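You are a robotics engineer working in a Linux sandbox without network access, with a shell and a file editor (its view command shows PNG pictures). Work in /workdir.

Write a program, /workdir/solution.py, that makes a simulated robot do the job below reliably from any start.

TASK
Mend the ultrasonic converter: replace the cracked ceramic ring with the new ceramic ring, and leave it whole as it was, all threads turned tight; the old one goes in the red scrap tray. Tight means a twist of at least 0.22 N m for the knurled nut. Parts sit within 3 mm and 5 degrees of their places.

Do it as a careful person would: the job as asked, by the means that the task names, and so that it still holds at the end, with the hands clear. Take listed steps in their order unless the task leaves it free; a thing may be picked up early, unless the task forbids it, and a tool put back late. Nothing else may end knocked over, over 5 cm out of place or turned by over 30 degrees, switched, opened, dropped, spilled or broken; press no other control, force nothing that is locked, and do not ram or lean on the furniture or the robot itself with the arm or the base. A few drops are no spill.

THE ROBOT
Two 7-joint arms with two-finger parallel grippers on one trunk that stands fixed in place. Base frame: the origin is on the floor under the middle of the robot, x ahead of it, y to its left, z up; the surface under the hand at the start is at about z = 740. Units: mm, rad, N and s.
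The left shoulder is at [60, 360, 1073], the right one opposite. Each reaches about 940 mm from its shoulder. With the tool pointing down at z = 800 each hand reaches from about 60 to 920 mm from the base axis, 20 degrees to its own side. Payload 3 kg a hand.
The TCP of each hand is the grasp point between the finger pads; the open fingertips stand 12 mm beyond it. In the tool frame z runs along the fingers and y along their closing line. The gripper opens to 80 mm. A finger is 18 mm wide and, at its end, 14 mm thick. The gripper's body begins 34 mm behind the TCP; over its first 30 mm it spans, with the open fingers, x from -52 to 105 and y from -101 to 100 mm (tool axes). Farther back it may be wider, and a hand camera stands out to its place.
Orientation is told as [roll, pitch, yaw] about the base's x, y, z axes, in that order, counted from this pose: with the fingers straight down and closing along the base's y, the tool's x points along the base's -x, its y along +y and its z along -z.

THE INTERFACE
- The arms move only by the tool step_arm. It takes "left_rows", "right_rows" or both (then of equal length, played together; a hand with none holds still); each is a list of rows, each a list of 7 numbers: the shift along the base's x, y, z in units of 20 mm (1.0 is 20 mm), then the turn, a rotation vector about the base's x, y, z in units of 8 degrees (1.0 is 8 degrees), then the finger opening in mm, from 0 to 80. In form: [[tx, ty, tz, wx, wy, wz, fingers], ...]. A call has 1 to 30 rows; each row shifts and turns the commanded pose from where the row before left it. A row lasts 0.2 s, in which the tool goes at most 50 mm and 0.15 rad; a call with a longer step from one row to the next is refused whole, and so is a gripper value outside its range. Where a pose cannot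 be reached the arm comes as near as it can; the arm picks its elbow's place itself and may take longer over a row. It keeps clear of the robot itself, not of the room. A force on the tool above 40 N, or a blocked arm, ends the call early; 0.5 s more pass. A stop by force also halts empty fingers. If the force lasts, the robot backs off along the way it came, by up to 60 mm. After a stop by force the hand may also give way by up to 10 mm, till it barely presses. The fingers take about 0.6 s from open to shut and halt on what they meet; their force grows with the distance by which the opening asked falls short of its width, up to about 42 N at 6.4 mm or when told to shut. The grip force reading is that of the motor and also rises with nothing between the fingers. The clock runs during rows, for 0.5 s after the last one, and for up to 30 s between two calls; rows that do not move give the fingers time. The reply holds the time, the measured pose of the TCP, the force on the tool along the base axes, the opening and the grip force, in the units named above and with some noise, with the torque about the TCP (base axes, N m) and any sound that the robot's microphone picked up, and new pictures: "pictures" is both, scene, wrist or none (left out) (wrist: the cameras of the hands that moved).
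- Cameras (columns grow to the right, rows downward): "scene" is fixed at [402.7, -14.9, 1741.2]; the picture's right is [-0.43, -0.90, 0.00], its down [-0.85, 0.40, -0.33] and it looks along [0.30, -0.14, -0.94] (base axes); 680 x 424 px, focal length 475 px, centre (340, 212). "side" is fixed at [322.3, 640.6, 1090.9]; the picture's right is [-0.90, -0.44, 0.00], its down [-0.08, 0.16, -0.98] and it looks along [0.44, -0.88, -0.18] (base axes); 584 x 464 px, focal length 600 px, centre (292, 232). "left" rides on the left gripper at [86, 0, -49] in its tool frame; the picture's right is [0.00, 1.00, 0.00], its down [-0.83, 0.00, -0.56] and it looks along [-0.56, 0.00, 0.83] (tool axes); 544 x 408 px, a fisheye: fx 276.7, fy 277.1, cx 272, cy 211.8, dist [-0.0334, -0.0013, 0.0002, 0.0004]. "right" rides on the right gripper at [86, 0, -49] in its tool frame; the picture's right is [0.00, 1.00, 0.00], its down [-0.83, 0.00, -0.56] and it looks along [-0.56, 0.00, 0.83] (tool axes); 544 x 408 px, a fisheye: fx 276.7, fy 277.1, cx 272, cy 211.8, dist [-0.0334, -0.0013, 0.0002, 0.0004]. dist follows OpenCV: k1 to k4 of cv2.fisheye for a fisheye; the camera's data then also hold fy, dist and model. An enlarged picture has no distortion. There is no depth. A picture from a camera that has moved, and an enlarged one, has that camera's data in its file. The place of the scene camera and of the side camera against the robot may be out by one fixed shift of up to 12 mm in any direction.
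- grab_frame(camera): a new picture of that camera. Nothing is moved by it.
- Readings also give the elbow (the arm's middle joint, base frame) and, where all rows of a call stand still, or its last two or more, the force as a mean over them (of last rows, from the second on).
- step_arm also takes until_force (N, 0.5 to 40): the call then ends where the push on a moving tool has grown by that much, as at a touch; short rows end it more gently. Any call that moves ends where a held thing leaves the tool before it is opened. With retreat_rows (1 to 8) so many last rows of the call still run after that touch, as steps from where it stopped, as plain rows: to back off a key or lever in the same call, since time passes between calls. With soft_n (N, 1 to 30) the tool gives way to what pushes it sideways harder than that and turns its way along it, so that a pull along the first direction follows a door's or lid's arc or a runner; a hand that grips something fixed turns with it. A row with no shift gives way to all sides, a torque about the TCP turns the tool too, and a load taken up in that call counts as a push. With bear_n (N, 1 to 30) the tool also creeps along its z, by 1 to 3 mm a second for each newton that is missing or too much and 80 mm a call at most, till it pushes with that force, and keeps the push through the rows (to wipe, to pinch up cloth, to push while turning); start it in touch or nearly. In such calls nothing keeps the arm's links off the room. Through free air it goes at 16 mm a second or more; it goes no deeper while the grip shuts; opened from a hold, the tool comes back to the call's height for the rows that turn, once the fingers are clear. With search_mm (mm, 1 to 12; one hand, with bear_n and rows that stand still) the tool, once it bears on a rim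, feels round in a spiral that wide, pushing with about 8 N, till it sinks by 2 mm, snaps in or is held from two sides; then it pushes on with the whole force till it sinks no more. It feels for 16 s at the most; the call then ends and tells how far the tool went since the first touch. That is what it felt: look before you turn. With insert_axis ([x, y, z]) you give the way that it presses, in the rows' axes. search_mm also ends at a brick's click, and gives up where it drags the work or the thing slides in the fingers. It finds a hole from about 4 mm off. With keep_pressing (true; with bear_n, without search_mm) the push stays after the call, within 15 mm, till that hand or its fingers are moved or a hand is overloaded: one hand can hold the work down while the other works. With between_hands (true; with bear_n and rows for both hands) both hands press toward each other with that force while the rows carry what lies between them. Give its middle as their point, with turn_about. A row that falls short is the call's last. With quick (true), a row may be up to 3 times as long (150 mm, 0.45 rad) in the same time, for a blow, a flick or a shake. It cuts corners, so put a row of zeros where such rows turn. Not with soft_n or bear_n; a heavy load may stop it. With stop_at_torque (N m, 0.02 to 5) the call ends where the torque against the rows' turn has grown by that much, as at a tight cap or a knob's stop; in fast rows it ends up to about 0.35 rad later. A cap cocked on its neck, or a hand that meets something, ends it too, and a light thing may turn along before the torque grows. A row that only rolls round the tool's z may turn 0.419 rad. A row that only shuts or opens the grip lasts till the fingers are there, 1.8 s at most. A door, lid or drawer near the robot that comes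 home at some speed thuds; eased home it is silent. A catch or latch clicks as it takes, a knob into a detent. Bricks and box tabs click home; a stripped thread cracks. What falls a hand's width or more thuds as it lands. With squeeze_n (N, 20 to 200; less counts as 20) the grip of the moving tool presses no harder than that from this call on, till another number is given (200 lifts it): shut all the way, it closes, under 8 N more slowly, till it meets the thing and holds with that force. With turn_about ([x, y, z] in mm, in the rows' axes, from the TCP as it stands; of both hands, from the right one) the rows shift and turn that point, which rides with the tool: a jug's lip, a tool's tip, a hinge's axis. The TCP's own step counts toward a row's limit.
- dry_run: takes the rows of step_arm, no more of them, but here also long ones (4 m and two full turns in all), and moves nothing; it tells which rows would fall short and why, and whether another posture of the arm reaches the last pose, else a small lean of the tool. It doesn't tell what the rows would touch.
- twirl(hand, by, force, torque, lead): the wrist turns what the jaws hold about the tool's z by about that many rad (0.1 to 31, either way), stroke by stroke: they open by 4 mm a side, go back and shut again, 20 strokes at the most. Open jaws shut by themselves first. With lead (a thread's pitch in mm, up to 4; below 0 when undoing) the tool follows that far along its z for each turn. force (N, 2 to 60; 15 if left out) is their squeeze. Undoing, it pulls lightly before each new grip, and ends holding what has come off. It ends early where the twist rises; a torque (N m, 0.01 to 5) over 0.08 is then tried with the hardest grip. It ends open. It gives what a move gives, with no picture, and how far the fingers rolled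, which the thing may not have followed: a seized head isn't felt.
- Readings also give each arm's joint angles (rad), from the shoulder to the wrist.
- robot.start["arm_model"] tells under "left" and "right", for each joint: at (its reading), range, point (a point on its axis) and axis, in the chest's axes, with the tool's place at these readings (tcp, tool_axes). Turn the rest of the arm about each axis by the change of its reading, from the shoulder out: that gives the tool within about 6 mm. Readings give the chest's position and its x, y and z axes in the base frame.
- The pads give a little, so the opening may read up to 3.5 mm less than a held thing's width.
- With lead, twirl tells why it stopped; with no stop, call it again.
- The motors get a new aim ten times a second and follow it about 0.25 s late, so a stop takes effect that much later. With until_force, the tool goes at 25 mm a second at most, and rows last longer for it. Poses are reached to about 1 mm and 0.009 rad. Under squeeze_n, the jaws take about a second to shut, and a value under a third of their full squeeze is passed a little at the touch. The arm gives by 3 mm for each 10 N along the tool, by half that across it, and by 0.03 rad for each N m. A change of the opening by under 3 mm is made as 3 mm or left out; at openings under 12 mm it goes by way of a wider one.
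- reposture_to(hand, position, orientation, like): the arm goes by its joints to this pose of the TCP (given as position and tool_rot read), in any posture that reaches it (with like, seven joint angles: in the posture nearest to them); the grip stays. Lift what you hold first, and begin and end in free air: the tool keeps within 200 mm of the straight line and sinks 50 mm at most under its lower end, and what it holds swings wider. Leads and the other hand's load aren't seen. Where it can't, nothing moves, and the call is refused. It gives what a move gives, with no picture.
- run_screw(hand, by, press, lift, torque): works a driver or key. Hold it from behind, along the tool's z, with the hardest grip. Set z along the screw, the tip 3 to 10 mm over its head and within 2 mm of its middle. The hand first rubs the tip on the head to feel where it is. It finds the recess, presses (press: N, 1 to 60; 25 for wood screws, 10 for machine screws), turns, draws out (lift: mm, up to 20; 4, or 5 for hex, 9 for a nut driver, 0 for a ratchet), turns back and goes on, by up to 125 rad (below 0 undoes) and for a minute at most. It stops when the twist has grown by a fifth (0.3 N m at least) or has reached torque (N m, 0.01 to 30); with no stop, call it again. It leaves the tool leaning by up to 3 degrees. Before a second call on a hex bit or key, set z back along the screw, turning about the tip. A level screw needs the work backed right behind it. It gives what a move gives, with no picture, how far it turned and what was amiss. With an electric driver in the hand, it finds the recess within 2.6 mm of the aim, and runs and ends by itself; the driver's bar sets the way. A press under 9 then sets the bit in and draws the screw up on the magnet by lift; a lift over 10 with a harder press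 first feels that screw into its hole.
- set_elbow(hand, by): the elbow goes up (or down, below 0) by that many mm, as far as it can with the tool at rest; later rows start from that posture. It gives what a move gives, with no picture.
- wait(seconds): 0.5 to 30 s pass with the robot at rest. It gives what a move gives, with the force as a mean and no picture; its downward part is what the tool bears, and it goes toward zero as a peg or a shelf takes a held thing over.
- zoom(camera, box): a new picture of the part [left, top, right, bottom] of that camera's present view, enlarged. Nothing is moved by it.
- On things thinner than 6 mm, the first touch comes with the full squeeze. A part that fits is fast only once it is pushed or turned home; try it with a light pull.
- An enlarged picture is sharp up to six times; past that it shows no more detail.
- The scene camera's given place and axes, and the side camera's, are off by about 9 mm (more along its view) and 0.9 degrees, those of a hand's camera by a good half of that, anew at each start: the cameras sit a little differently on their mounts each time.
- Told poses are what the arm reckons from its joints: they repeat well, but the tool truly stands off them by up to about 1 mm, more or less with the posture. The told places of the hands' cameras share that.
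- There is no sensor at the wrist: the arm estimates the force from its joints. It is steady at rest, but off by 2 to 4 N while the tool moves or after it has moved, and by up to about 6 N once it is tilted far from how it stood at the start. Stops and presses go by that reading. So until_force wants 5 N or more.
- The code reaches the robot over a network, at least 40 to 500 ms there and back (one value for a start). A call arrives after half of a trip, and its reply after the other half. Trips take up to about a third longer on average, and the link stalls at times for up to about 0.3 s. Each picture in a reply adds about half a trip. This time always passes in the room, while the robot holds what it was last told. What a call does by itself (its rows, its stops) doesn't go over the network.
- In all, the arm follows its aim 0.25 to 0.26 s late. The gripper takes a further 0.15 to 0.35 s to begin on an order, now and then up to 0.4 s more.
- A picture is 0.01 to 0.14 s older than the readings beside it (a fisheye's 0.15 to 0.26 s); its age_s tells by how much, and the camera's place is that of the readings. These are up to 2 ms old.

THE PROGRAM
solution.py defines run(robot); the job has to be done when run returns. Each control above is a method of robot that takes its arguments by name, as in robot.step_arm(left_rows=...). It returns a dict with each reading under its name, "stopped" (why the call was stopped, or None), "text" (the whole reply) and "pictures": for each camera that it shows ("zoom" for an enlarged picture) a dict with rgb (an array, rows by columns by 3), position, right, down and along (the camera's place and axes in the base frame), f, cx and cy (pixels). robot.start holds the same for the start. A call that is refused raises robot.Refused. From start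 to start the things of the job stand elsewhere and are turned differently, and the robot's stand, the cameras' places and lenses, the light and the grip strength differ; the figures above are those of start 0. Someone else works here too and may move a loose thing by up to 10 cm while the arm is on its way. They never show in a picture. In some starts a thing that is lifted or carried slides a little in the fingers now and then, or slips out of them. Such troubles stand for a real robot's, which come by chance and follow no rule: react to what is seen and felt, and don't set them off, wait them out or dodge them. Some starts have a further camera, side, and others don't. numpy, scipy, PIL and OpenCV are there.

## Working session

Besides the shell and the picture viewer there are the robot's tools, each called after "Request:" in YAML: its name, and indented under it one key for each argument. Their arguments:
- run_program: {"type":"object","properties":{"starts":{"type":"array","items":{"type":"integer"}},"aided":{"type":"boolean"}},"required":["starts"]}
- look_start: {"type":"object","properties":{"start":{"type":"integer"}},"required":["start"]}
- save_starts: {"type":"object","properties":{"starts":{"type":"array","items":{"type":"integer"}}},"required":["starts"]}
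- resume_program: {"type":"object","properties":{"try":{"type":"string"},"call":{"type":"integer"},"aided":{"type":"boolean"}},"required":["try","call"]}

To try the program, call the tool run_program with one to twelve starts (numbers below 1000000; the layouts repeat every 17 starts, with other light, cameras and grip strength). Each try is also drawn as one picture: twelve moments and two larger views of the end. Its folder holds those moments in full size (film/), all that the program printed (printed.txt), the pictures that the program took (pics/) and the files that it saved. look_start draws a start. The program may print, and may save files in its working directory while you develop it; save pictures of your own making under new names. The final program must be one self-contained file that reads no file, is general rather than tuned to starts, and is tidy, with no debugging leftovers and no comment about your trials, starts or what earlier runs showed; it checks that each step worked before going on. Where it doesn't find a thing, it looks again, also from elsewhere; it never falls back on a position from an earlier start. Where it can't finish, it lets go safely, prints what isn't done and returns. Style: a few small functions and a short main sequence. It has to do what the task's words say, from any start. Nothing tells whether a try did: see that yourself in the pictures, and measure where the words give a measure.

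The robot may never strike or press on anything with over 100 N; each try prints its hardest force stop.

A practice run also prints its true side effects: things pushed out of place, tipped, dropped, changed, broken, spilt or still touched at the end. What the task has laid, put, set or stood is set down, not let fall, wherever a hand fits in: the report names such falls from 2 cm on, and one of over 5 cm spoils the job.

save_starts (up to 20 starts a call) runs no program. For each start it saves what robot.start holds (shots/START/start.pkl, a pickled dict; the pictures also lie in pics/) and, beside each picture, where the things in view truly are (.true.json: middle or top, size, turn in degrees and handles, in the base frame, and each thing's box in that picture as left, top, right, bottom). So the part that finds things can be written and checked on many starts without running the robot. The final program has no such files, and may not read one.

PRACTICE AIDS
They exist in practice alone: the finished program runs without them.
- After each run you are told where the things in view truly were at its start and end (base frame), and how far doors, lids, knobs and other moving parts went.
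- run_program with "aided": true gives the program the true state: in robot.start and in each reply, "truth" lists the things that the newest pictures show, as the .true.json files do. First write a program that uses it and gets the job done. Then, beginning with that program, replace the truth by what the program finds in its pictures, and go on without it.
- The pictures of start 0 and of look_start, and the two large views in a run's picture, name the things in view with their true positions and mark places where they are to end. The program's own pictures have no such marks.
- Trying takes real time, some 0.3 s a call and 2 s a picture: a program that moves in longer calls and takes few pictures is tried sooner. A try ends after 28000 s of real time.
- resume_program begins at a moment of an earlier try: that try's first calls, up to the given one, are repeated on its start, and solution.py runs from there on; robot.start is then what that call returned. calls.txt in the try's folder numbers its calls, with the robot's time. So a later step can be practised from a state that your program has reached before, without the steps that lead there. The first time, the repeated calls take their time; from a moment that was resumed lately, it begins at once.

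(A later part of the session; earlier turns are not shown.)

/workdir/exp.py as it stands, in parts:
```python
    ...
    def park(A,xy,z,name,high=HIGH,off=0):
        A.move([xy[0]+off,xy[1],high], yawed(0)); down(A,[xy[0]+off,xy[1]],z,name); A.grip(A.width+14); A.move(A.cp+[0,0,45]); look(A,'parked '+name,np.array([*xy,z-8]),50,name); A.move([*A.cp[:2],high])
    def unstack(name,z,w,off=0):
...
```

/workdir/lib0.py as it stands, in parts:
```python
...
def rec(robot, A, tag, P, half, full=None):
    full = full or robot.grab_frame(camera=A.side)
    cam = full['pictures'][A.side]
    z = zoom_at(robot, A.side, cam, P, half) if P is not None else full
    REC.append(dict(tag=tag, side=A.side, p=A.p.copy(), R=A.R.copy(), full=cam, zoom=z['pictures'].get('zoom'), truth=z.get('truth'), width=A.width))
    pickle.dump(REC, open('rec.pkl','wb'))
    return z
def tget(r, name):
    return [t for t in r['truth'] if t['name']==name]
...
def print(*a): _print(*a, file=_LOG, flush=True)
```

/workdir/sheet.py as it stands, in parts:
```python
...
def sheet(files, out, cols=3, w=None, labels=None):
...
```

```bash
cd /workdir; for s in 1 11; do echo == $s; grep -n -A3 "touch knob" runs/013_start$s/log.txt | cut -c1-190; done; for s in 0 2 3 5 6 7 8 9 13 14; do echo == $s; python3 - $s <<'EOF'
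import pickle,sys
R=pickle.load(open(f'/workdir/runs/013_start{sys.argv[1]}/rec.pkl','rb'))
out=[]
for r in R:
    if r['tag'].startswith(('lifted','wiggled','held c','held s')) and 'cover' not in r['tag']:
        t={ (x['name'][:4]):(x['foot_top_z'][0],x['yaw']) for x in r['truth'] if 'foot_top_z' in x and x['foot_top_z'][0]>800 and x['name'][:4] in('cera','copp','crac')}
        out.append(r['tag'][:4]+'-'+r['tag'].split()[1][:4]+':'+','.join('%s%d'%(k[1],v[0]-{'cera':838,'copp':836,'crac':828}[k]) for k,v in t.items()))
print(' '.join(out))
EOF
done; grep -E "nut|twirl" runs/013_start7/log.txt | cut -c1-220;  grep -E "twirl" runs/013_start8/log.txt | cut -c1-220; head -12 runs/013_start8/log.txt | cut -c1-200
```

```text
== 1
5:touch knob t=42.8 [770.1, -60.3, 918.1] [0.0, 0.0, 0.002] F [-2.4, -1.5, 0.8] T [0.23, -0.2, 0.03] w 0.0 26.6 stopped in row 7 (right hand): the force on the tool changed by as much as was
6-pop t=51.6 [770.0, -60.0, 925.3] [0.0, 0.0, 0.002] F [-1.8, -1.1, 0.2] T [0.04, -0.17, -0.1] w 0.0 35.2 stopped in row 11 (right hand): the held thing left the tool; the commanded pose is 
7-down converter cover t=62.9 [770.0, -459.8, 825.8] [0.0, 0.0, 0.002] F [-2.9, -2.3, 1.4] T [0.17, -0.25, 0.11] w 0.0 34.7 None []
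8-   LOOK parked converter cover [ 770. -460.  824.] ([770.0, -60.0, 860.0], -90.0, 0)
== 11
5:touch knob t=35.0 [770.5, -59.9, 918.2] [-0.002, 0.0, 0.0] F [-1.9, 0.4, 1.8] T [0.03, -0.26, 0.1] w 0.0 30.8 stopped in row 7 (right hand): the force on the tool changed by as much as was
6-pop t=42.4 [769.5, -60.2, 926.1] [-0.002, 0.0, 0.0] F [0.2, 0.9, 1.0] T [-0.05, 0.03, 0.02] w 20.1 0.0 None ['heard: pop']
7-down converter cover t=50.9 [769.6, -459.9, 825.9] [-0.002, 0.0, 0.0] F [-1.1, 0.2, 0.7] T [0.07, -0.26, 0.1] w 0.0 27.3 None []
8-   LOOK parked converter cover [ 770. -460.  824.] ([770.0, -60.0, 860.0], -92.0, 0)
== 0
lift-stee:o0,e0,r0 wigg-stee:o0,e0,r0 held-stee:o0,e0,r0 lift-cera:o0,e9,r0 wigg-cera:o0,e10,r0 held-cera:o0,e71,r0 lift-copp:o9,r0 wigg-copp:o9,r0
== 2
lift-stee:o0,e0,r0 wigg-stee:o0,e0,r0 held-stee:o0,e0,r0 lift-cera:o0,e10,r0 wigg-cera:o0,e10,r0 held-cera:o0,e71,r0 lift-copp:o10,r0 wigg-copp:o10,r0
== 3
lift-stee:o0,e0,r0 wigg-stee:o0,e0,r0 held-stee:o0,e0,r0 lift-cera:o0,e10,r0 wigg-cera:o0,e10,r0 held-cera:o0,e71,r0 lift-copp:o10,r0 wigg-copp:o10,r0
== 5
lift-stee:o0,e0,r0 wigg-stee:o0,e0,r0 held-stee:o0,e0,r0 lift-cera:o10,e10,r10 wigg-cera:o10,e10,r0 held-cera:o71,e71,r0 lift-copp:r0 wigg-copp:r0
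== 6
lift-stee:o0,e0,r0 wigg-stee:o0,e0,r0 held-stee:o0,e0,r0 lift-cera:o0,e10,r0 wigg-cera:o0,e11,r0 held-cera:o0,e72,r0 lift-copp:o10,r0 wigg-copp:o10,r0
== 7
lift-stee:o0,e0,r0 wigg-stee:o0,e0,r0 held-stee:o0,e0,r0 lift-cera:o0,e10,r0 wigg-cera:o0,e10,r0 held-cera:o0,e71,r0 lift-copp:o10,r0 wigg-copp:o10,r0
== 8
lift-stee:o0,e0,r0 wigg-stee:o0,e0,r0 held-stee:o0,e0,r0 lift-cera:o10,e10,r10 wigg-cera:o10,e10,r0 held-cera:o72,e72,r0 lift-copp:r0 wigg-copp:r0
== 9
lift-stee:o0,e0,r0 wigg-stee:o0,e0,r0 held-stee:o0,e0,r0 lift-cera:o0,e10,r0 wigg-cera:o0,e10,r0 held-cera:o0,e72,r0 lift-copp:o10,r0 wigg-copp:o10,r0
== 13
lift-stee:o0,e0,r0 wigg-stee:o0,e0,r0 held-stee:o0,e0,r0 lift-cera:o10,e10,r10 wigg-cera:o9,e9,r9 held-cera:o71,e71,r0 lift-copp:r0 wigg-copp:r0
== 14
lift-stee:o0,e0,r0 wigg-stee:o0,e0,r0 held-stee:o0,e0,r0 lift-cera:o10,e10,r10 wigg-cera:o10,e10,r0 held-cera:o71,e71,r0 lift-copp:r0 wigg-copp:r0
twirl t=75.5 [770.9, -11.1, 879.6] [-0.002, 0.002, 2.997] F [0.3, 0.3, 0.9] T [-0.04, -0.05, -0.03] w 45.1 0.2 None ['fingers rolled: -3.002', 'strokes: 2']
twirl t=139.4 [770.7, -10.6, 883.3] [-0.012, -0.002, -2.408] F [-0.3, -0.4, 0.8] T [0.02, -0.1, -0.03] w 45.5 0.0 None ['fingers rolled: -13.439', 'strokes: 5']
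twirl t=203.0 [770.3, -10.9, 886.3] [-0.005, -0.004, -2.398] F [-0.4, -0.4, 0.3] T [-0.04, -0.13, -0.1] w 45.4 0.0 None ['fingers rolled: -12.566', 'strokes: 5']
twirl t=249.9 [770.8, -10.9, 893.9] [0.004, -0.005, -2.402] F [-0.2, -0.2, -0.8] T [0.0, -0.19, -0.11] w 29.3 19.5 it has come off its thread and is still held ['fingers rolled: -9.425', 'strokes: 4']
   LOOK held knurled nut [769.  -9. 917.] ([770.0, -9.0, 916.0], 84.0, 0)
down knurled nut t=271.5 [609.5, -130.0, 752.2] [-0.002, 0.005, 0.003] F [-0.2, -0.5, 1.0] T [0.0, -0.21, 0.0] w 0.0 31.6 stopped in row 26 (right hand): the force on the tool changed by as much as was asked; the command
   LOOK parked knurled nut [ 610. -130.  748.] ([607.0, -88.0, 747.0], -64.0, 180)
twirl t=76.4 [768.8, -59.7, 879.8] [0.0, 0.0, 3.0] F [-1.1, -0.1, 1.0] T [0.07, 0.04, -0.22] w 45.1 0.1 None ['fingers rolled: -3.002', 'strokes: 2']
twirl t=142.0 [769.2, -60.0, 883.1] [0.002, 0.0, -2.238] F [0.4, -0.5, -0.4] T [0.08, 0.15, -0.16] w 45.4 0.1 None ['fingers rolled: -13.614', 'strokes: 5']
twirl t=206.7 [769.5, -59.8, 886.2] [-0.007, 0.005, -2.409] F [0.0, -0.6, -0.3] T [0.08, 0.18, -0.14] w 45.4 0.1 None ['fingers rolled: -12.392', 'strokes: 5']
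twirl t=281.7 [769.4, -60.4, 888.8] [0.003, -0.009, 1.141] F [-0.4, 0.5, 0.3] T [0.02, 0.14, -0.11] w 45.8 0.0 None ['fingers rolled: -10.891', 'strokes: 6']
twirl t=328.9 [769.7, -59.9, 889.3] [0.002, 0.002, 1.824] F [-0.2, 0.3, 0.6] T [-0.12, 0.1, -0.21] w 44.5 0.1 it turns too hard, or the strokes slip, at about 0.66 N m ['fingers rolled: -3.142', 'strokes: 6']
twirl t=396.9 [769.6, -59.9, 891.0] [0.002, -0.003, 1.201] F [1.1, 0.5, 1.4] T [-0.04, 0.24, -0.12] w 45.8 0.0 None ['fingers rolled: -6.72', 'strokes: 8']
twirl t=443.2 [769.3, -61.5, 891.7] [0.0, 0.0, 1.388] F [0.2, -0.3, 0.5] T [0.06, 0.33, -0.17] w 45.1 0.0 it turns too hard, or the strokes slip, at about 0.66 N m ['fingers rolled: -2.862', 'strokes: 6']
   LOOK table ceramic ring [766.  77. 746.] ([766.0, 77.0, 744.0], 59.0, 0)
grip ceramic ring t=9.5 [768.2, 75.6, 768.5] [-0.042, -0.007, -0.009] F [-2.8, -1.4, 0.4] T [0.24, -0.27, -0.14] w 0.0 33.7 None []
down ceramic ring t=17.9 [600.1, 160.5, 752.1] [0.007, 0.003, -0.002] F [-1.4, -0.4, 0.1] T [0.09, -0.25, -0.11] w 0.0 34.1 stopped in row 7 (left hand): the force on the tool changed by as much as wa
   LOOK parked ceramic ring [600. 160. 746.] ([766.0, 77.0, 744.0], 59.0, 0)
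touch knob t=35.2 [769.5, -59.4, 917.9] [-0.002, 0.0, 0.0] F [0.2, 0.4, 1.9] T [-0.03, 0.31, -0.14] w 0.0 32.9 stopped in row 7 (right hand): the force on the tool changed by as much as was asked; the
pop t=42.8 [770.5, -60.0, 925.5] [0.0, 0.0, 0.0] F [-0.1, -0.2, -2.5] T [-0.1, 0.23, -0.3] w 19.2 44.2 None ['heard: pop']
down converter cover t=52.7 [770.5, -459.7, 831.3] [0.0, 0.0, 0.0] F [0.4, 0.2, 1.7] T [0.02, 0.33, -0.19] w 19.2 44.3 stopped in row 7 (right hand): the force on the tool changed by as much as was as
   LOOK parked converter cover [ 770. -460.  824.] ([770.0, -460.0, 787.0], -90.0, 0)
twirl t=76.4 [768.8, -59.7, 879.8] [0.0, 0.0, 3.0] F [-1.1, -0.1, 1.0] T [0.07, 0.04, -0.22] w 45.1 0.1 None ['fingers rolled: -3.002', 'strokes: 2']
twirl t=142.0 [769.2, -60.0, 883.1] [0.002, 0.0, -2.238] F [0.4, -0.5, -0.4] T [0.08, 0.15, -0.16] w 45.4 0.1 None ['fingers rolled: -13.614', 'strokes: 5']
twirl t=206.7 [769.5, -59.8, 886.2] [-0.007, 0.005, -2.409] F [0.0, -0.6, -0.3] T [0.08, 0.18, -0.14] w 45.4 0.1 None ['fingers rolled: -12.392', 'strokes: 5']
twirl t=281.7 [769.4, -60.4, 888.8] [0.003, -0.009, 1.141] F [-0.4, 0.5, 0.3] T [0.02, 0.14, -0.11] w 45.8 0.0 None ['fingers rolled: -10.891', 'strokes: 6']
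```

```bash
cd /workdir && ls && cat lib0.py && cat exp.py && nproc && free -g
```

```text
exp.py
lib0.py
pics
runs
sheet.py
shots
solution.py
start0
top.py
v
import numpy as np, cv2, pickle
from scipy.spatial.transform import Rotation as Rot
DOWN = np.diag([-1.0, 1.0, -1.0])
def rot_of(rpy): return Rot.from_euler('xyz', rpy).as_matrix() @ DOWN
def yawed(a, pitch=0.0): return rot_of([0, np.radians(pitch), np.radians(a)])
class Arm:
    def __init__(s, robot, side):
        s.robot, s.side = robot, side
        s.take(robot.start); s.sync(); s.open = 80.0 if s.width>78 else (0.0 if robot.start[side+'_finger_force']>5 else s.width)
    def take(s, r):
        s.r = r
        s.p = np.array(r[s.side+'_position']); s.R = rot_of(r[s.side+'_tool_rot'])
        s.f = np.array(r[s.side+'_wrist_force']); s.width = r[s.side+'_gripper_width']
        return r
    def sync(s): s.cp, s.cR = s.p.copy(), s.R.copy()
    def show(s, tag=''):
        r=s.r; k=s.side
        extra=[l for l in r['text'].split('\n') if not l.startswith(('left_','right_','chest','t:','truth','stopped','right joints','left joints'))]
        print(tag, 't=%.1f'%r['t'], r[k+'_position'], r[k+'_tool_rot'], 'F', r[k+'_wrist_force'], 'T', r[k+'_wrist_torque'], 'w', r[k+'_gripper_width'], r[k+'_finger_force'], r['stopped'], extra)
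    def rows(s, rows, **kw):
        kw.setdefault('pictures', 'none')
        r = s.take(s.robot.step_arm(**{s.side+'_rows': rows}, **kw))
        for row in rows:
            s.cp = s.cp + 20*np.array(row[:3]); s.cR = Rot.from_rotvec(np.radians(8*np.array(row[3:6]))).as_matrix() @ s.cR
        if r['stopped'] or 'bear_n' in kw or 'soft_n' in kw: s.sync()
        return r
    def twirl(s, **kw):
        r = s.take(s.robot.twirl(hand=s.side, **kw)); s.sync(); s.open = 0 if r[s.side+'_finger_force']>3 else s.width
        return r
    def settle(s, p, R=None, n=3, tol=0.25):
        for _ in range(n):
            e = np.array(p, float) - s.p
            w = np.zeros(3) if R is None else Rot.from_matrix(R @ s.R.T).as_rotvec()
            if np.abs(e).max() < tol and np.abs(w).max()<0.003: break
            s.rows([[*(e/20), *(np.degrees(w)/8), s.open]])
        s.sync()
    def move(s, p=None, R=None, fingers=None, step=35.0, **kw):
        if fingers is not None: s.open = fingers
        d = np.zeros(3) if p is None else np.array(p, float) - s.cp
        w = np.zeros(3) if R is None else Rot.from_matrix(R @ s.cR.T).as_rotvec()
        n = int(max(1, np.ceil(np.linalg.norm(d)/step), np.ceil(np.linalg.norm(w)/0.13)))
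        row = [*(d/n/20), *(np.degrees(w)/n/8), s.open]
        while n > 0:
            r = s.rows([row]*min(n,30), **kw); n -= 30
            if r['stopped']: break
        return r
    def grip(s, w, **kw):
        s.open = w
        return s.rows([[0]*6+[w]], **kw)
def truth(r, names=None):
    for t in r.get('truth', []):
        if 'centre' in t and (names is None or any(n in t['name'] for n in names)): print('   ', t['name'], t['centre'], t['yaw'], t['tilt'], t['foot_top_z'])
def project(cam, P):
    d = np.asarray(P, float) - cam['position']
    x, y, z = d @ cam['right'], d @ cam['down'], d @ cam['along']
    if cam.get('model') == 'fisheye':
        r = np.hypot(x, y) + 1e-9; th = np.arctan2(r, z); k = cam['dist']
        td = th*(1+k[0]*th**2+k[1]*th**4+k[2]*th**6+k[3]*th**8)
        return np.stack([cam['cx']+cam['f']*td*x/r, cam['cy']+cam['fy']*td*y/r], -1)
    return np.stack([cam['cx']+cam['f']*x/z, cam['cy']+cam['f']*y/z], -1)
def zoom_at(robot, name, cam, P, half):
    u, v = project(cam, P); h, w = cam['rgb'].shape[:2]
    a = half*w/h
    return robot.zoom(camera=name, box=[int(u-a), int(v-half), int(u+a), int(v+half)])
SIDE0 = dict(position=np.array([322.3,640.6,1090.9]),right=np.array([-0.8958,-0.4444,0]),down=np.array([-0.0778,0.1569,-0.9845]),along=np.array([0.4376,-0.882,-0.1752]),f=600.4,cx=292,cy=232,rgb=np.zeros((464,584,3)))
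REC=[]
def rec(robot, A, tag, P, half, full=None):
    full = full or robot.grab_frame(camera=A.side)
    cam = full['pictures'][A.side]
    z = zoom_at(robot, A.side, cam, P, half) if P is not None else full
    REC.append(dict(tag=tag, side=A.side, p=A.p.copy(), R=A.R.copy(), full=cam, zoom=z['pictures'].get('zoom'), truth=z.get('truth'), width=A.width))
    pickle.dump(REC, open('rec.pkl','wb'))
    return z
def tget(r, name):
    return [t for t in r['truth'] if t['name']==name]
_LOG=open('log.txt','w')
_print=print
def print(*a): _print(*a, file=_LOG, flush=True)
def run(robot):
    R = Arm(robot,'right'); L = Arm(robot,'left')
    C = np.array(tget(robot.start,'converter cover')[0]['centre'][:2])
    HIGH=925
    def near(r, name, xy):
        ts=tget(r,name)
        return min(ts,key=lambda t:np.hypot(*(np.array(t['centre'][:2])-xy))) if ts else None
    def look(A, tag, P, half, name=None):
        A.rows([[0]*6+[A.open]])
        r=rec(robot,A,tag,P,half)
        if name:
            t=near(r,name,P[:2]); print('   LOOK',tag,np.round(P),t and (t['centre'],t['yaw'],t['tilt'])); return t
        return r
    def down(A,xy,z,tag):
        A.move([*xy,z+8], step=25); A.move([*xy,z-6], step=2, until_force=5); A.show('down '+tag)
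    def park(A,xy,z,name,high=HIGH,off=0):
        A.move([xy[0]+off,xy[1],high], yawed(0)); down(A,[xy[0]+off,xy[1]],z,name); A.grip(A.width+14); A.move(A.cp+[0,0,45]); look(A,'parked '+name,np.array([*xy,z-8]),50,name); A.move([*A.cp[:2],high])
    def unstack(name,z,w,off=0):
        xy=C+[off,0]
        R.move([*C,915], yawed(0), fingers=w); look(R,'stack '+name,np.array([*C,852]),55,name)
        R.move([*xy,900]); R.move([*xy,z+5], step=15); R.move([*xy,z], step=1.5, until_force=5); R.show('at '+name)
        R.grip(0); R.show('grip')
        R.move(R.cp+[0,0,10], step=4); r=look(R,'lifted '+name,np.array([*C,845]),70); truth(r,['ceramic','electrode','block'])
        R.rows([[a/20,0,0,0,0,0,0] for a in (1.5,0,-3,0,1.5)]+[[0,a/20,0,0,0,0,0] for a in (1.5,0,-3,0,1.5)]); R.show('wiggled')
        r=look(R,'wiggled '+name,np.array([*C,845]),70); truth(r,['ceramic','electrode','block'])
        R.move([*xy,HIGH], step=8); look(R,'held '+name,np.array([*C,HIGH-8]),65,name)
    def fetch(A,name,xy,z,w,off=0,high=HIGH):
        for k in range(3):
            A.move([*xy,high], yawed(0), fingers=w); A.move([*xy,z+50]); t=look(A,'table '+name,np.array([*xy,z-8]),50,name)
            n=np.array(t['centre'][:2])+[-off/8,0]
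            moved=np.hypot(*(n-xy))>6; xy=n
            if not moved: break
        A.move([xy[0]+off,xy[1],z+6], step=15); A.move([xy[0]+off,xy[1],z], step=2, until_force=5); A.grip(0); A.show('grip '+name)
        A.move([*A.cp[:2],high], step=20)
    def restack(name,z,off=0,high=HIGH):
        xy=C+[off,0]
        R.move([*xy,high], yawed(0)); t=look(R,'held '+name,np.array([*C,high-8]),65,name)
        R.move([*xy,902], step=10); R.move([*xy,z-(0 if z==846 else 4)], step=4, until_force=6); R.show('seat '+name)
        R.grip(R.width+10); R.move([*xy,915], step=15); look(R,'stack '+name,np.array([*C,852]),55,name)
    S={n:np.array([610,C[1]-120-80*k]) for k,n in enumerate(['nut','block','ring','el'])}; S['cover']=np.array([770,C[1]-400])
    ring=np.array(tget(robot.start,'ceramic ring')[0]['centre'][:2])
    if np.hypot(*(ring-[60,-360]))>790 and np.hypot(*(ring-[60,360]))<790:
        fetch(L,'ceramic ring',ring,754,60); ring=np.array([600,160.]); park(L,ring,754,'ceramic ring')
    L.move([480,380,1100])
    R.move([*C,990], fingers=45); R.move([*C,930]); look(R,'cover',np.array([*C,880]),95)
    R.grip(0); R.move([*C,924]); R.move([*C,912], step=1.5, until_force=5); R.show('touch knob'); R.move([*C,925]); R.grip(45)
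    R.move([*C,903.5], step=10); R.grip(0); R.move([*C,925], step=2); R.show('pop'); R.move([*C,985], step=15); look(R,'held cover',R.p-[0,0,30],110)
    park(R,S['cover'],831.5,'converter cover',985)
    R.move([*C,985]); R.move([*C,915], fingers=45); look(R,'stack knurled nut',np.array([*C,862]),55)
    R.move([*C,879], step=15); R.twirl(by=-3.0, force=60, torque=1.0, lead=-1.5); R.show('twirl')
    for k in range(6):
        R.twirl(by=-20, force=20, lead=-1.5); R.show('twirl')
        if R.r['right_finger_force']>3: break
    R.grip(0); R.move([*R.cp[:2], HIGH], step=5)
    y=np.degrees(R.r['right_tool_rot'][2]); y=y+360 if y<-100 else y
    R.move(R=yawed(y/2)); R.move([*C,HIGH],yawed(0)); look(R,'held knurled nut',R.p-[0,0,8],60,'knurled nut')
    park(R,S['nut'],756,'knurled nut')
    unstack('steel back block',864,52); park(R,S['block'],758,'steel back block')
    unstack('ceramic ring',853,52); park(R,S['ring'],755,'ceramic ring')
    unstack('copper electrode',853,30,-24); park(R,S['el'],757,'copper electrode',off=-24)
    unstack('cracked ceramic ring',844,52)
    T=np.array(tget(R.take(R.robot.step_arm(right_rows=[[0]*7],pictures='wrist')),'red scrap tray')[0]['top'][:2])
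    park(R,T,761,'cracked ceramic ring')
    R.move([*C,HIGH]); R.move([*C,915]); look(R,'stud',np.array([*C,852]),55); R.move([*C,HIGH])
    fetch(R,'ceramic ring',ring,756,60); restack('ceramic ring',846)
    fetch(R,'copper electrode',S['el'],757,30,-24); restack('copper electrode',853,-24)
    fetch(R,'ceramic ring',S['ring'],755,55); restack('ceramic ring',853)
    fetch(R,'steel back block',S['block'],758,55); restack('steel back block',864)
    fetch(R,'knurled nut',S['nut'],756,48)
    R.move([*C,HIGH]); look(R,'held knurled nut',R.p-[0,0,8],60,'knurled nut')
    R.move([*C,900], step=10); R.move([*C,880], step=1.5, until_force=5); R.show('nut on')
    for k in range(4):
        R.twirl(by=31, force=20, lead=1.5, torque=0.35); R.show('twirl'); print(R.r['stopped'])
        if R.r['stopped']: break
    R.move([*R.cp[:2],HIGH], step=10); y=np.degrees(R.r['right_tool_rot'][2]); y=y+360 if y<-100 else y
    R.move(R=yawed(y/2)); R.move([*C,915],yawed(0)); truth(look(R,'stack knurled nut',np.array([*C,862]),55))
    R.move([*C,985]); fetch(R,'converter cover',S['cover'],831.5,45,high=985)
    R.move([*C,985]); look(R,'held cover',R.p-[0,0,30],110,'converter cover')
    R.move([*C,915], step=4, until_force=6); R.show('cover low')
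    R.move([*C,895], step=1, until_force=30); R.show('cover push')
    R.grip(45); R.move([*C,930]); truth(look(R,'cover',np.array([*C,880]),95))
    R.move([*C,990]); R.move([550,-350,1050])
2
               total        used        free      shared  buff/cache   available
Mem:               3           0           3           0           0           3
Swap:              0           0           0
```

```bash
cd /workdir && cat sheet.py top.py; ls runs | tr '\n' ' '; ls shots/0 shots/0/pics; cat shots/0/pics/*scene*.true.json | head -150
```

```text
import sys
from PIL import Image, ImageDraw
def sheet(files, out, cols=3, w=None, labels=None):
    ims=[Image.open(f).convert('RGB') if isinstance(f,str) else Image.fromarray(f) for f in files]
    W=w or max(i.width for i in ims)
    ims=[i.resize((W,int(i.height*W/i.width)), Image.LANCZOS) for i in ims]
    H=max(i.height for i in ims)
    rows=(len(ims)+cols-1)//cols
    S=Image.new('RGB',(W*cols,H*rows))
    d=ImageDraw.Draw(S)
    for k,i in enumerate(ims):
        S.paste(i,((k%cols)*W,(k//cols)*H))
        lab = labels[k] if labels else (files[k][-34:] if isinstance(files[k],str) else str(k))
        d.text(((k%cols)*W+3,(k//cols)*H+3),lab,fill=(255,255,0))
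    S.save(out)
if __name__=='__main__':
    sheet(sys.argv[4:], sys.argv[1], int(sys.argv[2]), int(sys.argv[3]) or None)
from lib0 import *
from sheet import sheet
xs=np.arange(1100,450,-2.); ys=np.arange(700,-800,-2.)
X,Y=np.meshgrid(xs,ys,indexing='ij')
P=np.stack([X,Y,np.full_like(X,740)],-1)
ims=[];lab=[]
for i in (4,6,7,13):
    s=pickle.load(open(f'shots/{i}/start.pkl','rb'))
    for c in ('right','left'):
        cam=s['pictures'][c]; uv=project(cam,P).astype(np.float32)
        im=cv2.remap(cam['rgb'],uv[...,0],uv[...,1],cv2.INTER_LINEAR)
        for x in range(500,1100,100): cv2.line(im,(0,(1100-x)//2),(8,(1100-x)//2),(255,255,0)); cv2.putText(im,str(x),(9,(1100-x)//2),0,0.35,(255,255,0))
        for y in range(-700,700,100): cv2.line(im,((700-y)//2,315),((700-y)//2,325),(255,255,0)); cv2.putText(im,str(y),((700-y)//2-10,312),0,0.35,(255,255,0))
        ims.append(im); lab.append(f'{i} {c}')
sheet(ims,'v/a.png',2,None,lab)
001_start0 003_start0 004_start0 005_start0 006_start0 007_start0 008_start0 009_start0 010_start0 011_start0 012_start1 012_start11 012_start13 012_start17 012_start2 012_start3 012_start34 012_start4 012_start5 012_start6 012_start7 012_start9 013_start0 013_start1 013_start11 013_start13 013_start14 013_start2 013_start3 013_start5 013_start6 013_start7 013_start8 013_start9 shots/0:
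pics
start.pkl

shots/0/pics:
000_left.json
000_left.png
000_left.true.json
000_right.json
000_right.png
000_right.true.json
000_scene.json
000_scene.png
000_scene.true.json
000_side.json
000_side.png
000_side.true.json
{"time_s": 0.0, "things": [{"name": "ceramic ring", "centre": [671.0, 67.0, 744.0], "size": [38.0, 38.0, 8.0], "yaw": -70.0, "tilt": 0, "foot_top_z": [740.0, 748.0], "box": [241, 274, 259, 293]}, {"name": "converter cover", "centre": [770.0, -60.0, 859.0], "size": [58.0, 58.0, 94.0], "yaw": -90.0, "tilt": 0, "foot_top_z": [812.0, 906.0], "box": [265, 182, 298, 222]}, {"name": "red scrap tray", "top": [710.0, -250.0, 744.0], "size": [116.0, 86.0], "yaw": -90.0}]}
```

```bash
cd /workdir && python3 sheet.py v/a.png 2 680 start0/pics/000_scene.png start0/pics/000_side.png start0/pics/000_right.png start0/pics/000_left.png; python3 - <<'E'
import pickle,sys
sys.path.insert(0,'.')
from sheet import sheet
R=pickle.load(open('runs/013_start0/rec.pkl','rb'))
print([(i,r['tag']) for i,r in enumerate(R)])
sheet([r['zoom']['rgb'] for r in R], 'v/b.png', 6, 320, [r['tag'] for r in R])
E
```

```text
[(0, 'cover'), (1, 'held cover'), (2, 'parked converter cover'), (3, 'stack knurled nut'), (4, 'held knurled nut'), (5, 'parked knurled nut'), (6, 'stack steel back block'), (7, 'lifted steel back block'), (8, 'wiggled steel back block'), (9, 'held steel back block'), (10, 'parked steel back block'), (11, 'stack ceramic ring'), (12, 'lifted ceramic ring'), (13, 'wiggled ceramic ring'), (14, 'held ceramic ring'), (15, 'parked ceramic ring'), (16, 'stack copper electrode'), (17, 'lifted copper electrode'), (18, 'wiggled copper electrode')]
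```

View /workdir/v/a.png

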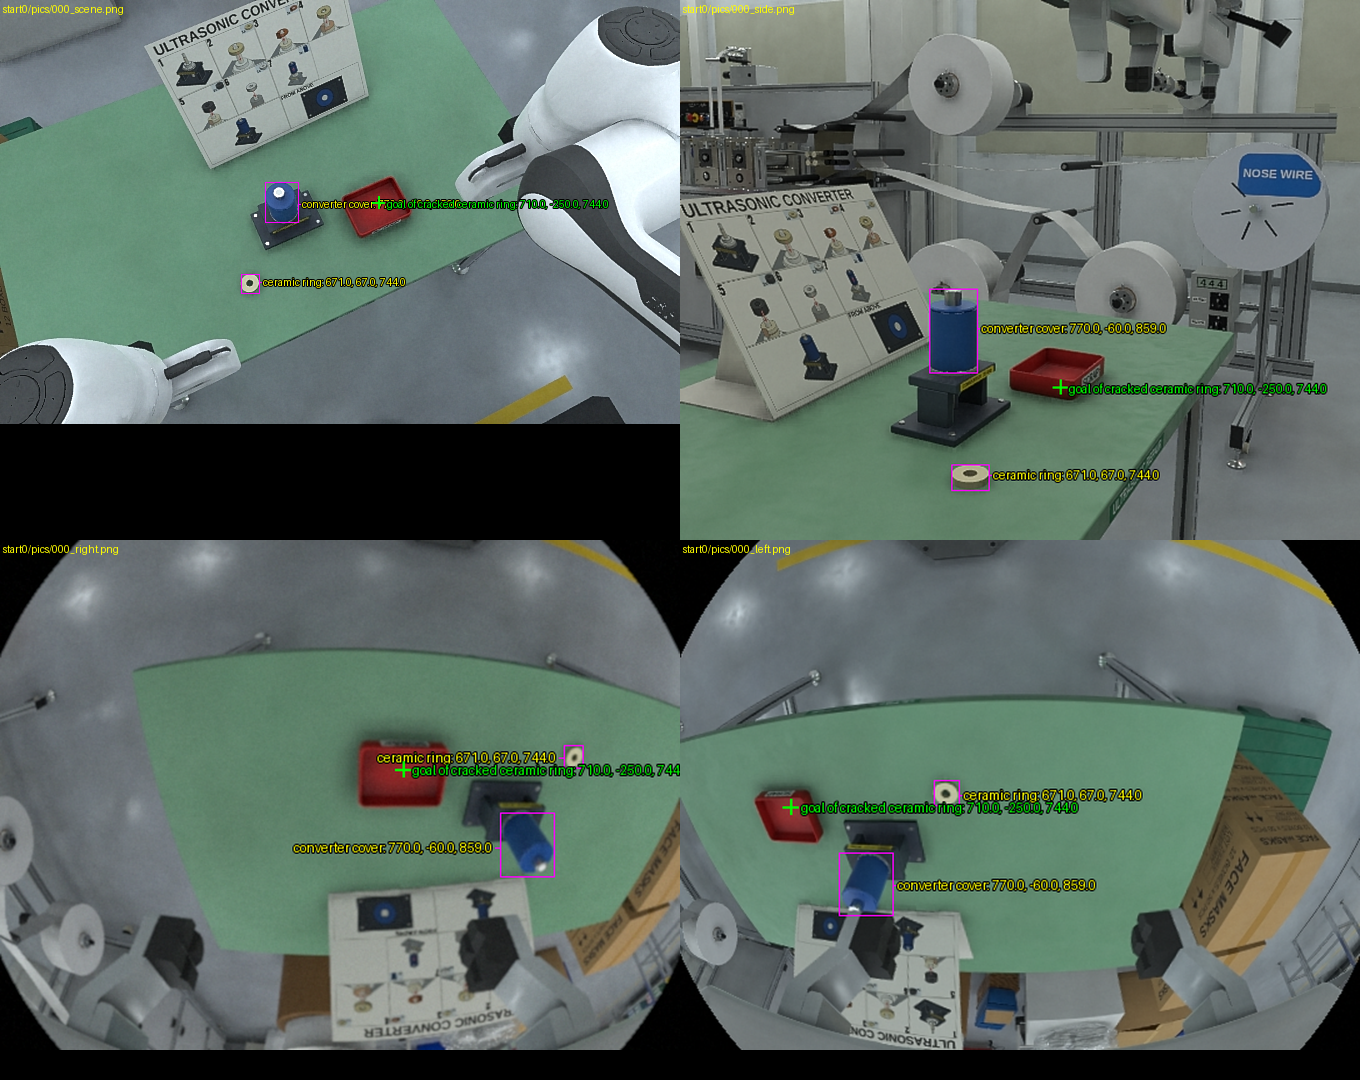

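View /workdir/v/b.png

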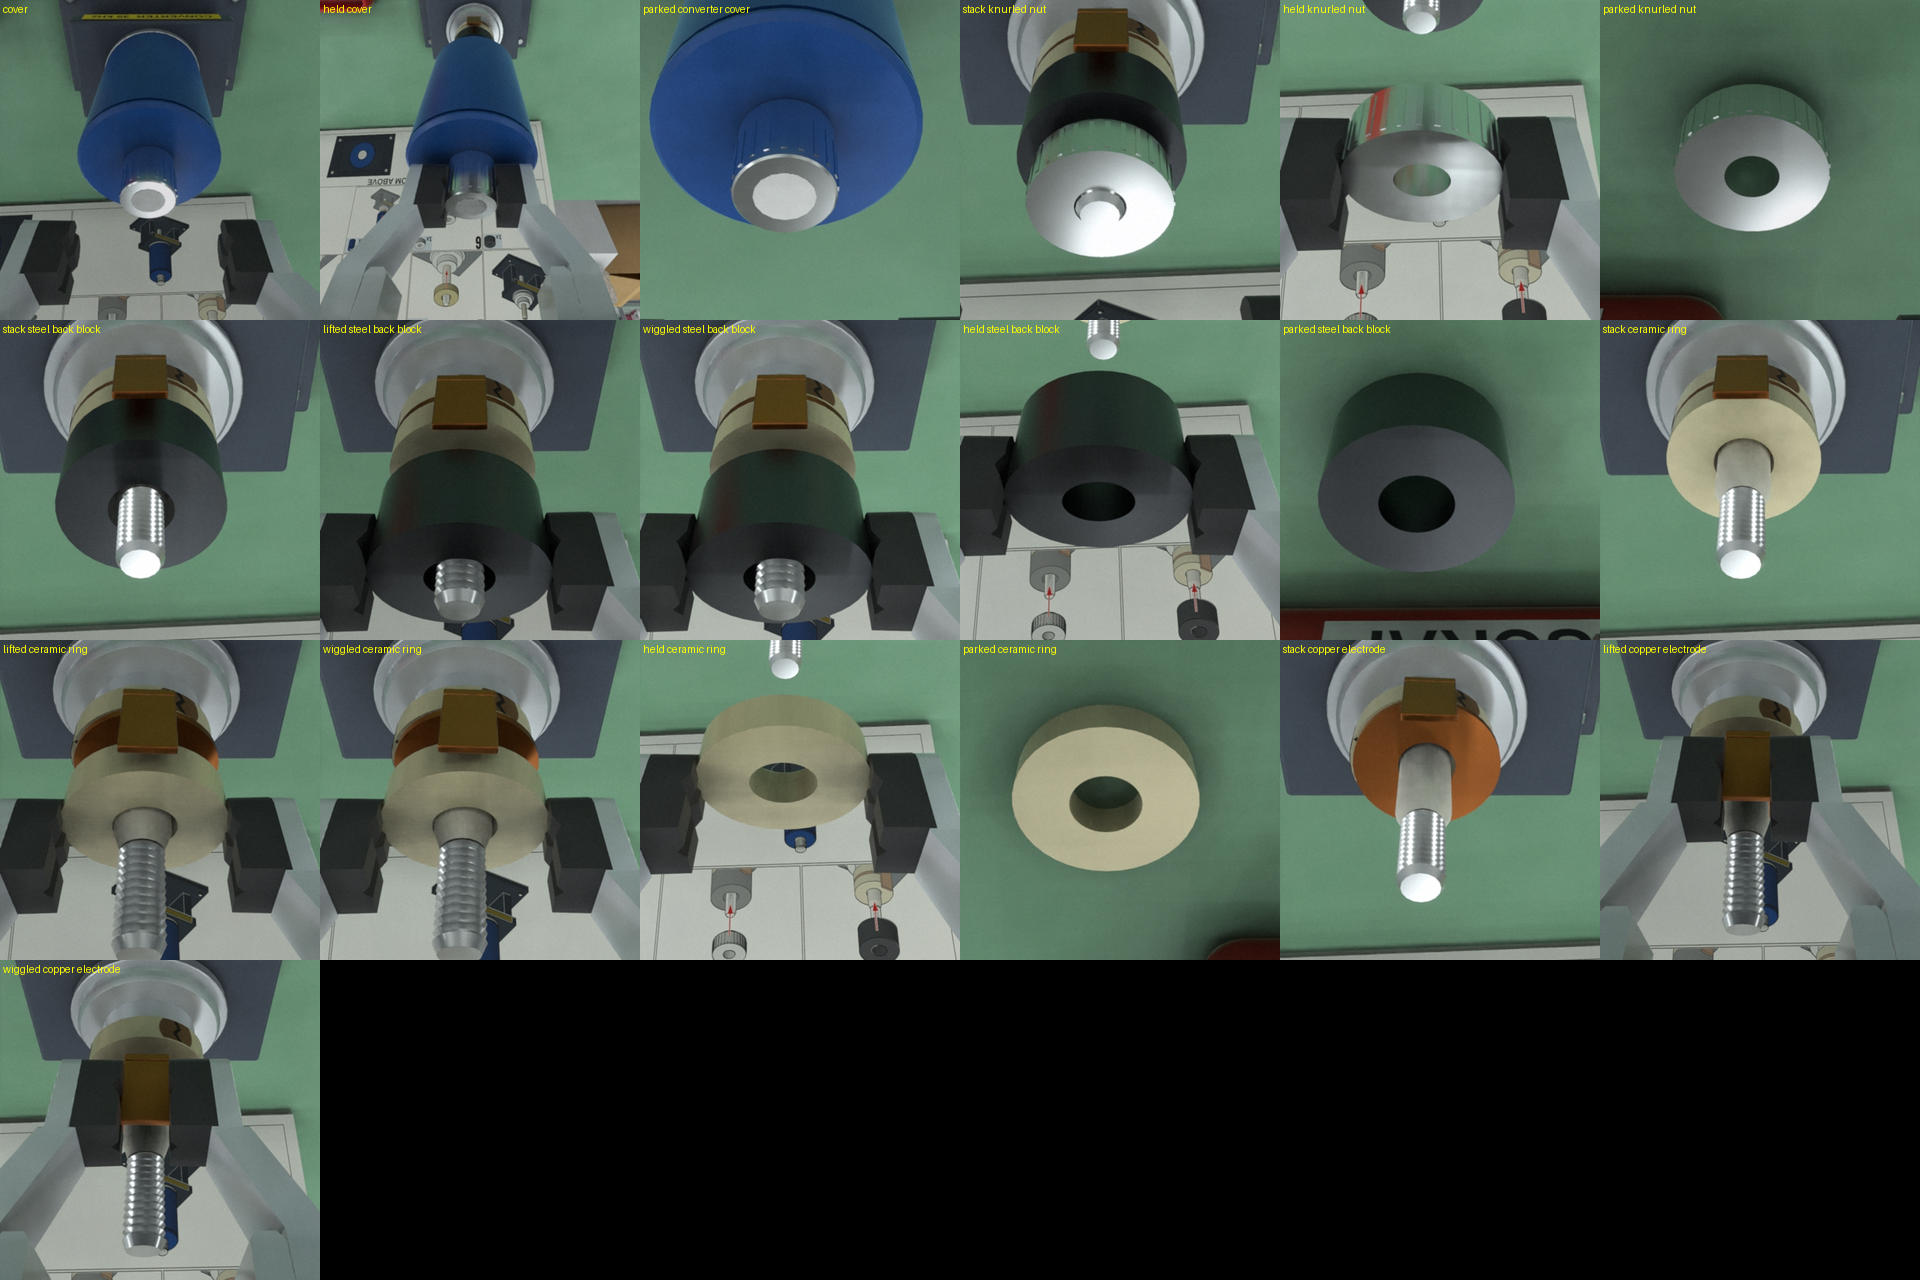

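```bash
cd /workdir && tail -8 runs/013_start0/calls.txt | cut -c1-220; tail -12 runs/013_start0/log.txt | cut -c1-250; for s in 2 3 6 9; do echo $s; tail -3 runs/013_start$s/calls.txt | cut -c1-150;  tail -4 runs/013_start$s/log.txt | cut -c1-250; done
```

```text
123 322.4 s zoom
124 325.1 s step_arm
125 325.9 s step_arm
126 326.0 s grab_frame
127 326.1 s zoom
128 328.4 s step_arm
129 329.2 s step_arm
130 329.3 s grab_frame
   LOOK stack copper electrode [770. -60. 852.] ([767.0, -59.0, 845.0], 178.0, 0)
at copper electrode t=319.0 [745.2, -59.8, 853.6] [-0.002, 0.0, 0.002] F [-1.1, 1.1, 0.4] T [-0.25, -0.09, 0.02] w 29.7 0.0 None []
grip t=320.2 [745.2, -59.9, 853.7] [-0.002, 0.0, 0.002] F [-1.1, 0.9, 0.6] T [-0.23, -0.08, 0.01] w 11.0 42.2 None []
    ceramic ring [671.0, 67.0, 744.0] -70.0 0 [740.0, 748.0]
    copper electrode [767.0, -60.0, 854.0] 179.0 0 [845.0, 863.0]
    steel back block [610.0, -261.0, 749.0] -90.0 0 [740.0, 758.0]
    cracked ceramic ring [770.0, -61.0, 832.0] -91.0 0 [828.0, 836.0]
wiggled t=325.1 [745.7, -60.4, 862.8] [-0.002, 0.002, 0.002] F [0.5, 0.7, 0.7] T [-0.35, 0.0, 0.0] w 11.0 42.2 None []
    ceramic ring [671.0, 67.0, 744.0] -70.0 0 [740.0, 748.0]
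    copper electrode [768.0, -60.0, 854.0] 179.0 0 [845.0, 864.0]
    steel back block [610.0, -261.0, 749.0] -90.0 0 [740.0, 758.0]
    cracked ceramic ring [770.0, -61.0, 832.0] -91.0 0 [828.0, 836.0]
2
146 414.5 s step_arm
147 415.6 s step_arm
148 415.9 s grab_frame
    ceramic ring [600.0, 160.0, 744.0] 44.0 0 [740.0, 748.0]
    copper electrode [768.0, -60.0, 855.0] -176.0 0 [846.0, 864.0]
    steel back block [610.0, -261.0, 749.0] -90.0 0 [740.0, 758.0]
    cracked ceramic ring [769.0, -60.0, 832.0] -89.0 0 [828.0, 836.0]
3
146 355.8 s step_arm
147 356.5 s step_arm
148 356.6 s grab_frame
    ceramic ring [601.0, 160.0, 744.0] -176.0 0 [740.0, 748.0]
    copper electrode [767.0, -11.0, 855.0] 180.0 0 [846.0, 864.0]
    steel back block [610.0, -212.0, 749.0] -89.0 0 [740.0, 758.0]
    cracked ceramic ring [770.0, -11.0, 832.0] -90.0 0 [828.0, 836.0]
6
146 359.1 s step_arm
147 360.0 s step_arm
148 360.2 s grab_frame
    copper electrode [767.0, -60.0, 855.0] -179.0 0 [846.0, 864.0]
    ceramic ring [611.0, -339.0, 744.0] -90.0 0 [740.0, 748.0]
    steel back block [610.0, -261.0, 749.0] -90.0 0 [740.0, 758.0]
    cracked ceramic ring [771.0, -60.0, 832.0] -90.0 0 [828.0, 836.0]
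9
146 350.1 s step_arm
147 351.0 s step_arm
148 351.1 s grab_frame
    copper electrode [767.0, -10.0, 855.0] -179.0 0 [846.0, 864.0]
    ceramic ring [610.0, -290.0, 744.0] -90.0 0 [740.0, 748.0]
    steel back block [610.0, -210.0, 749.0] -90.0 0 [740.0, 758.0]
    cracked ceramic ring [770.0, -10.0, 832.0] -89.0 0 [828.0, 836.0]
```

```bash
cd /workdir && python3 - <<'E'
s=open('lib0.py').read()
s=s.replace("""    a = half*w/h
    return robot.zoom(camera=name, box=[int(u-a), int(v-half), int(u+a), int(v+half)])""","""    u=np.clip(u,half,w-half); v=np.clip(v,half,h-half)
    return robot.zoom(camera=name, box=[int(u-half), int(v-half), int(u+half), int(v+half)])""")
open('lib0.py','w').write(s)
e=open('exp.py').read()
head=e[:e.index("    ring=np.array(tget(robot.start,'ceramic ring')")].replace("C = np.array(tget(robot.start,'converter cover')[0]['centre'][:2])","C = np.array([770.,-60])")
tail=e[e.index("    unstack('cracked ceramic ring',844,52)"):]
open('exp2.py','w').write(head.replace('def run(robot)','def job(robot)')+"    ring=np.array([671.,67]); R.open=0\n    park(R,S['el'],757,'copper electrode',off=-24)\n"+tail+"""
def run(robot):
    import traceback
    try: job(robot)
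    except Exception: print(traceback.format_exc())
""")
E
cat lib0.py exp2.py > solution.py
```

```text
(no output)
```

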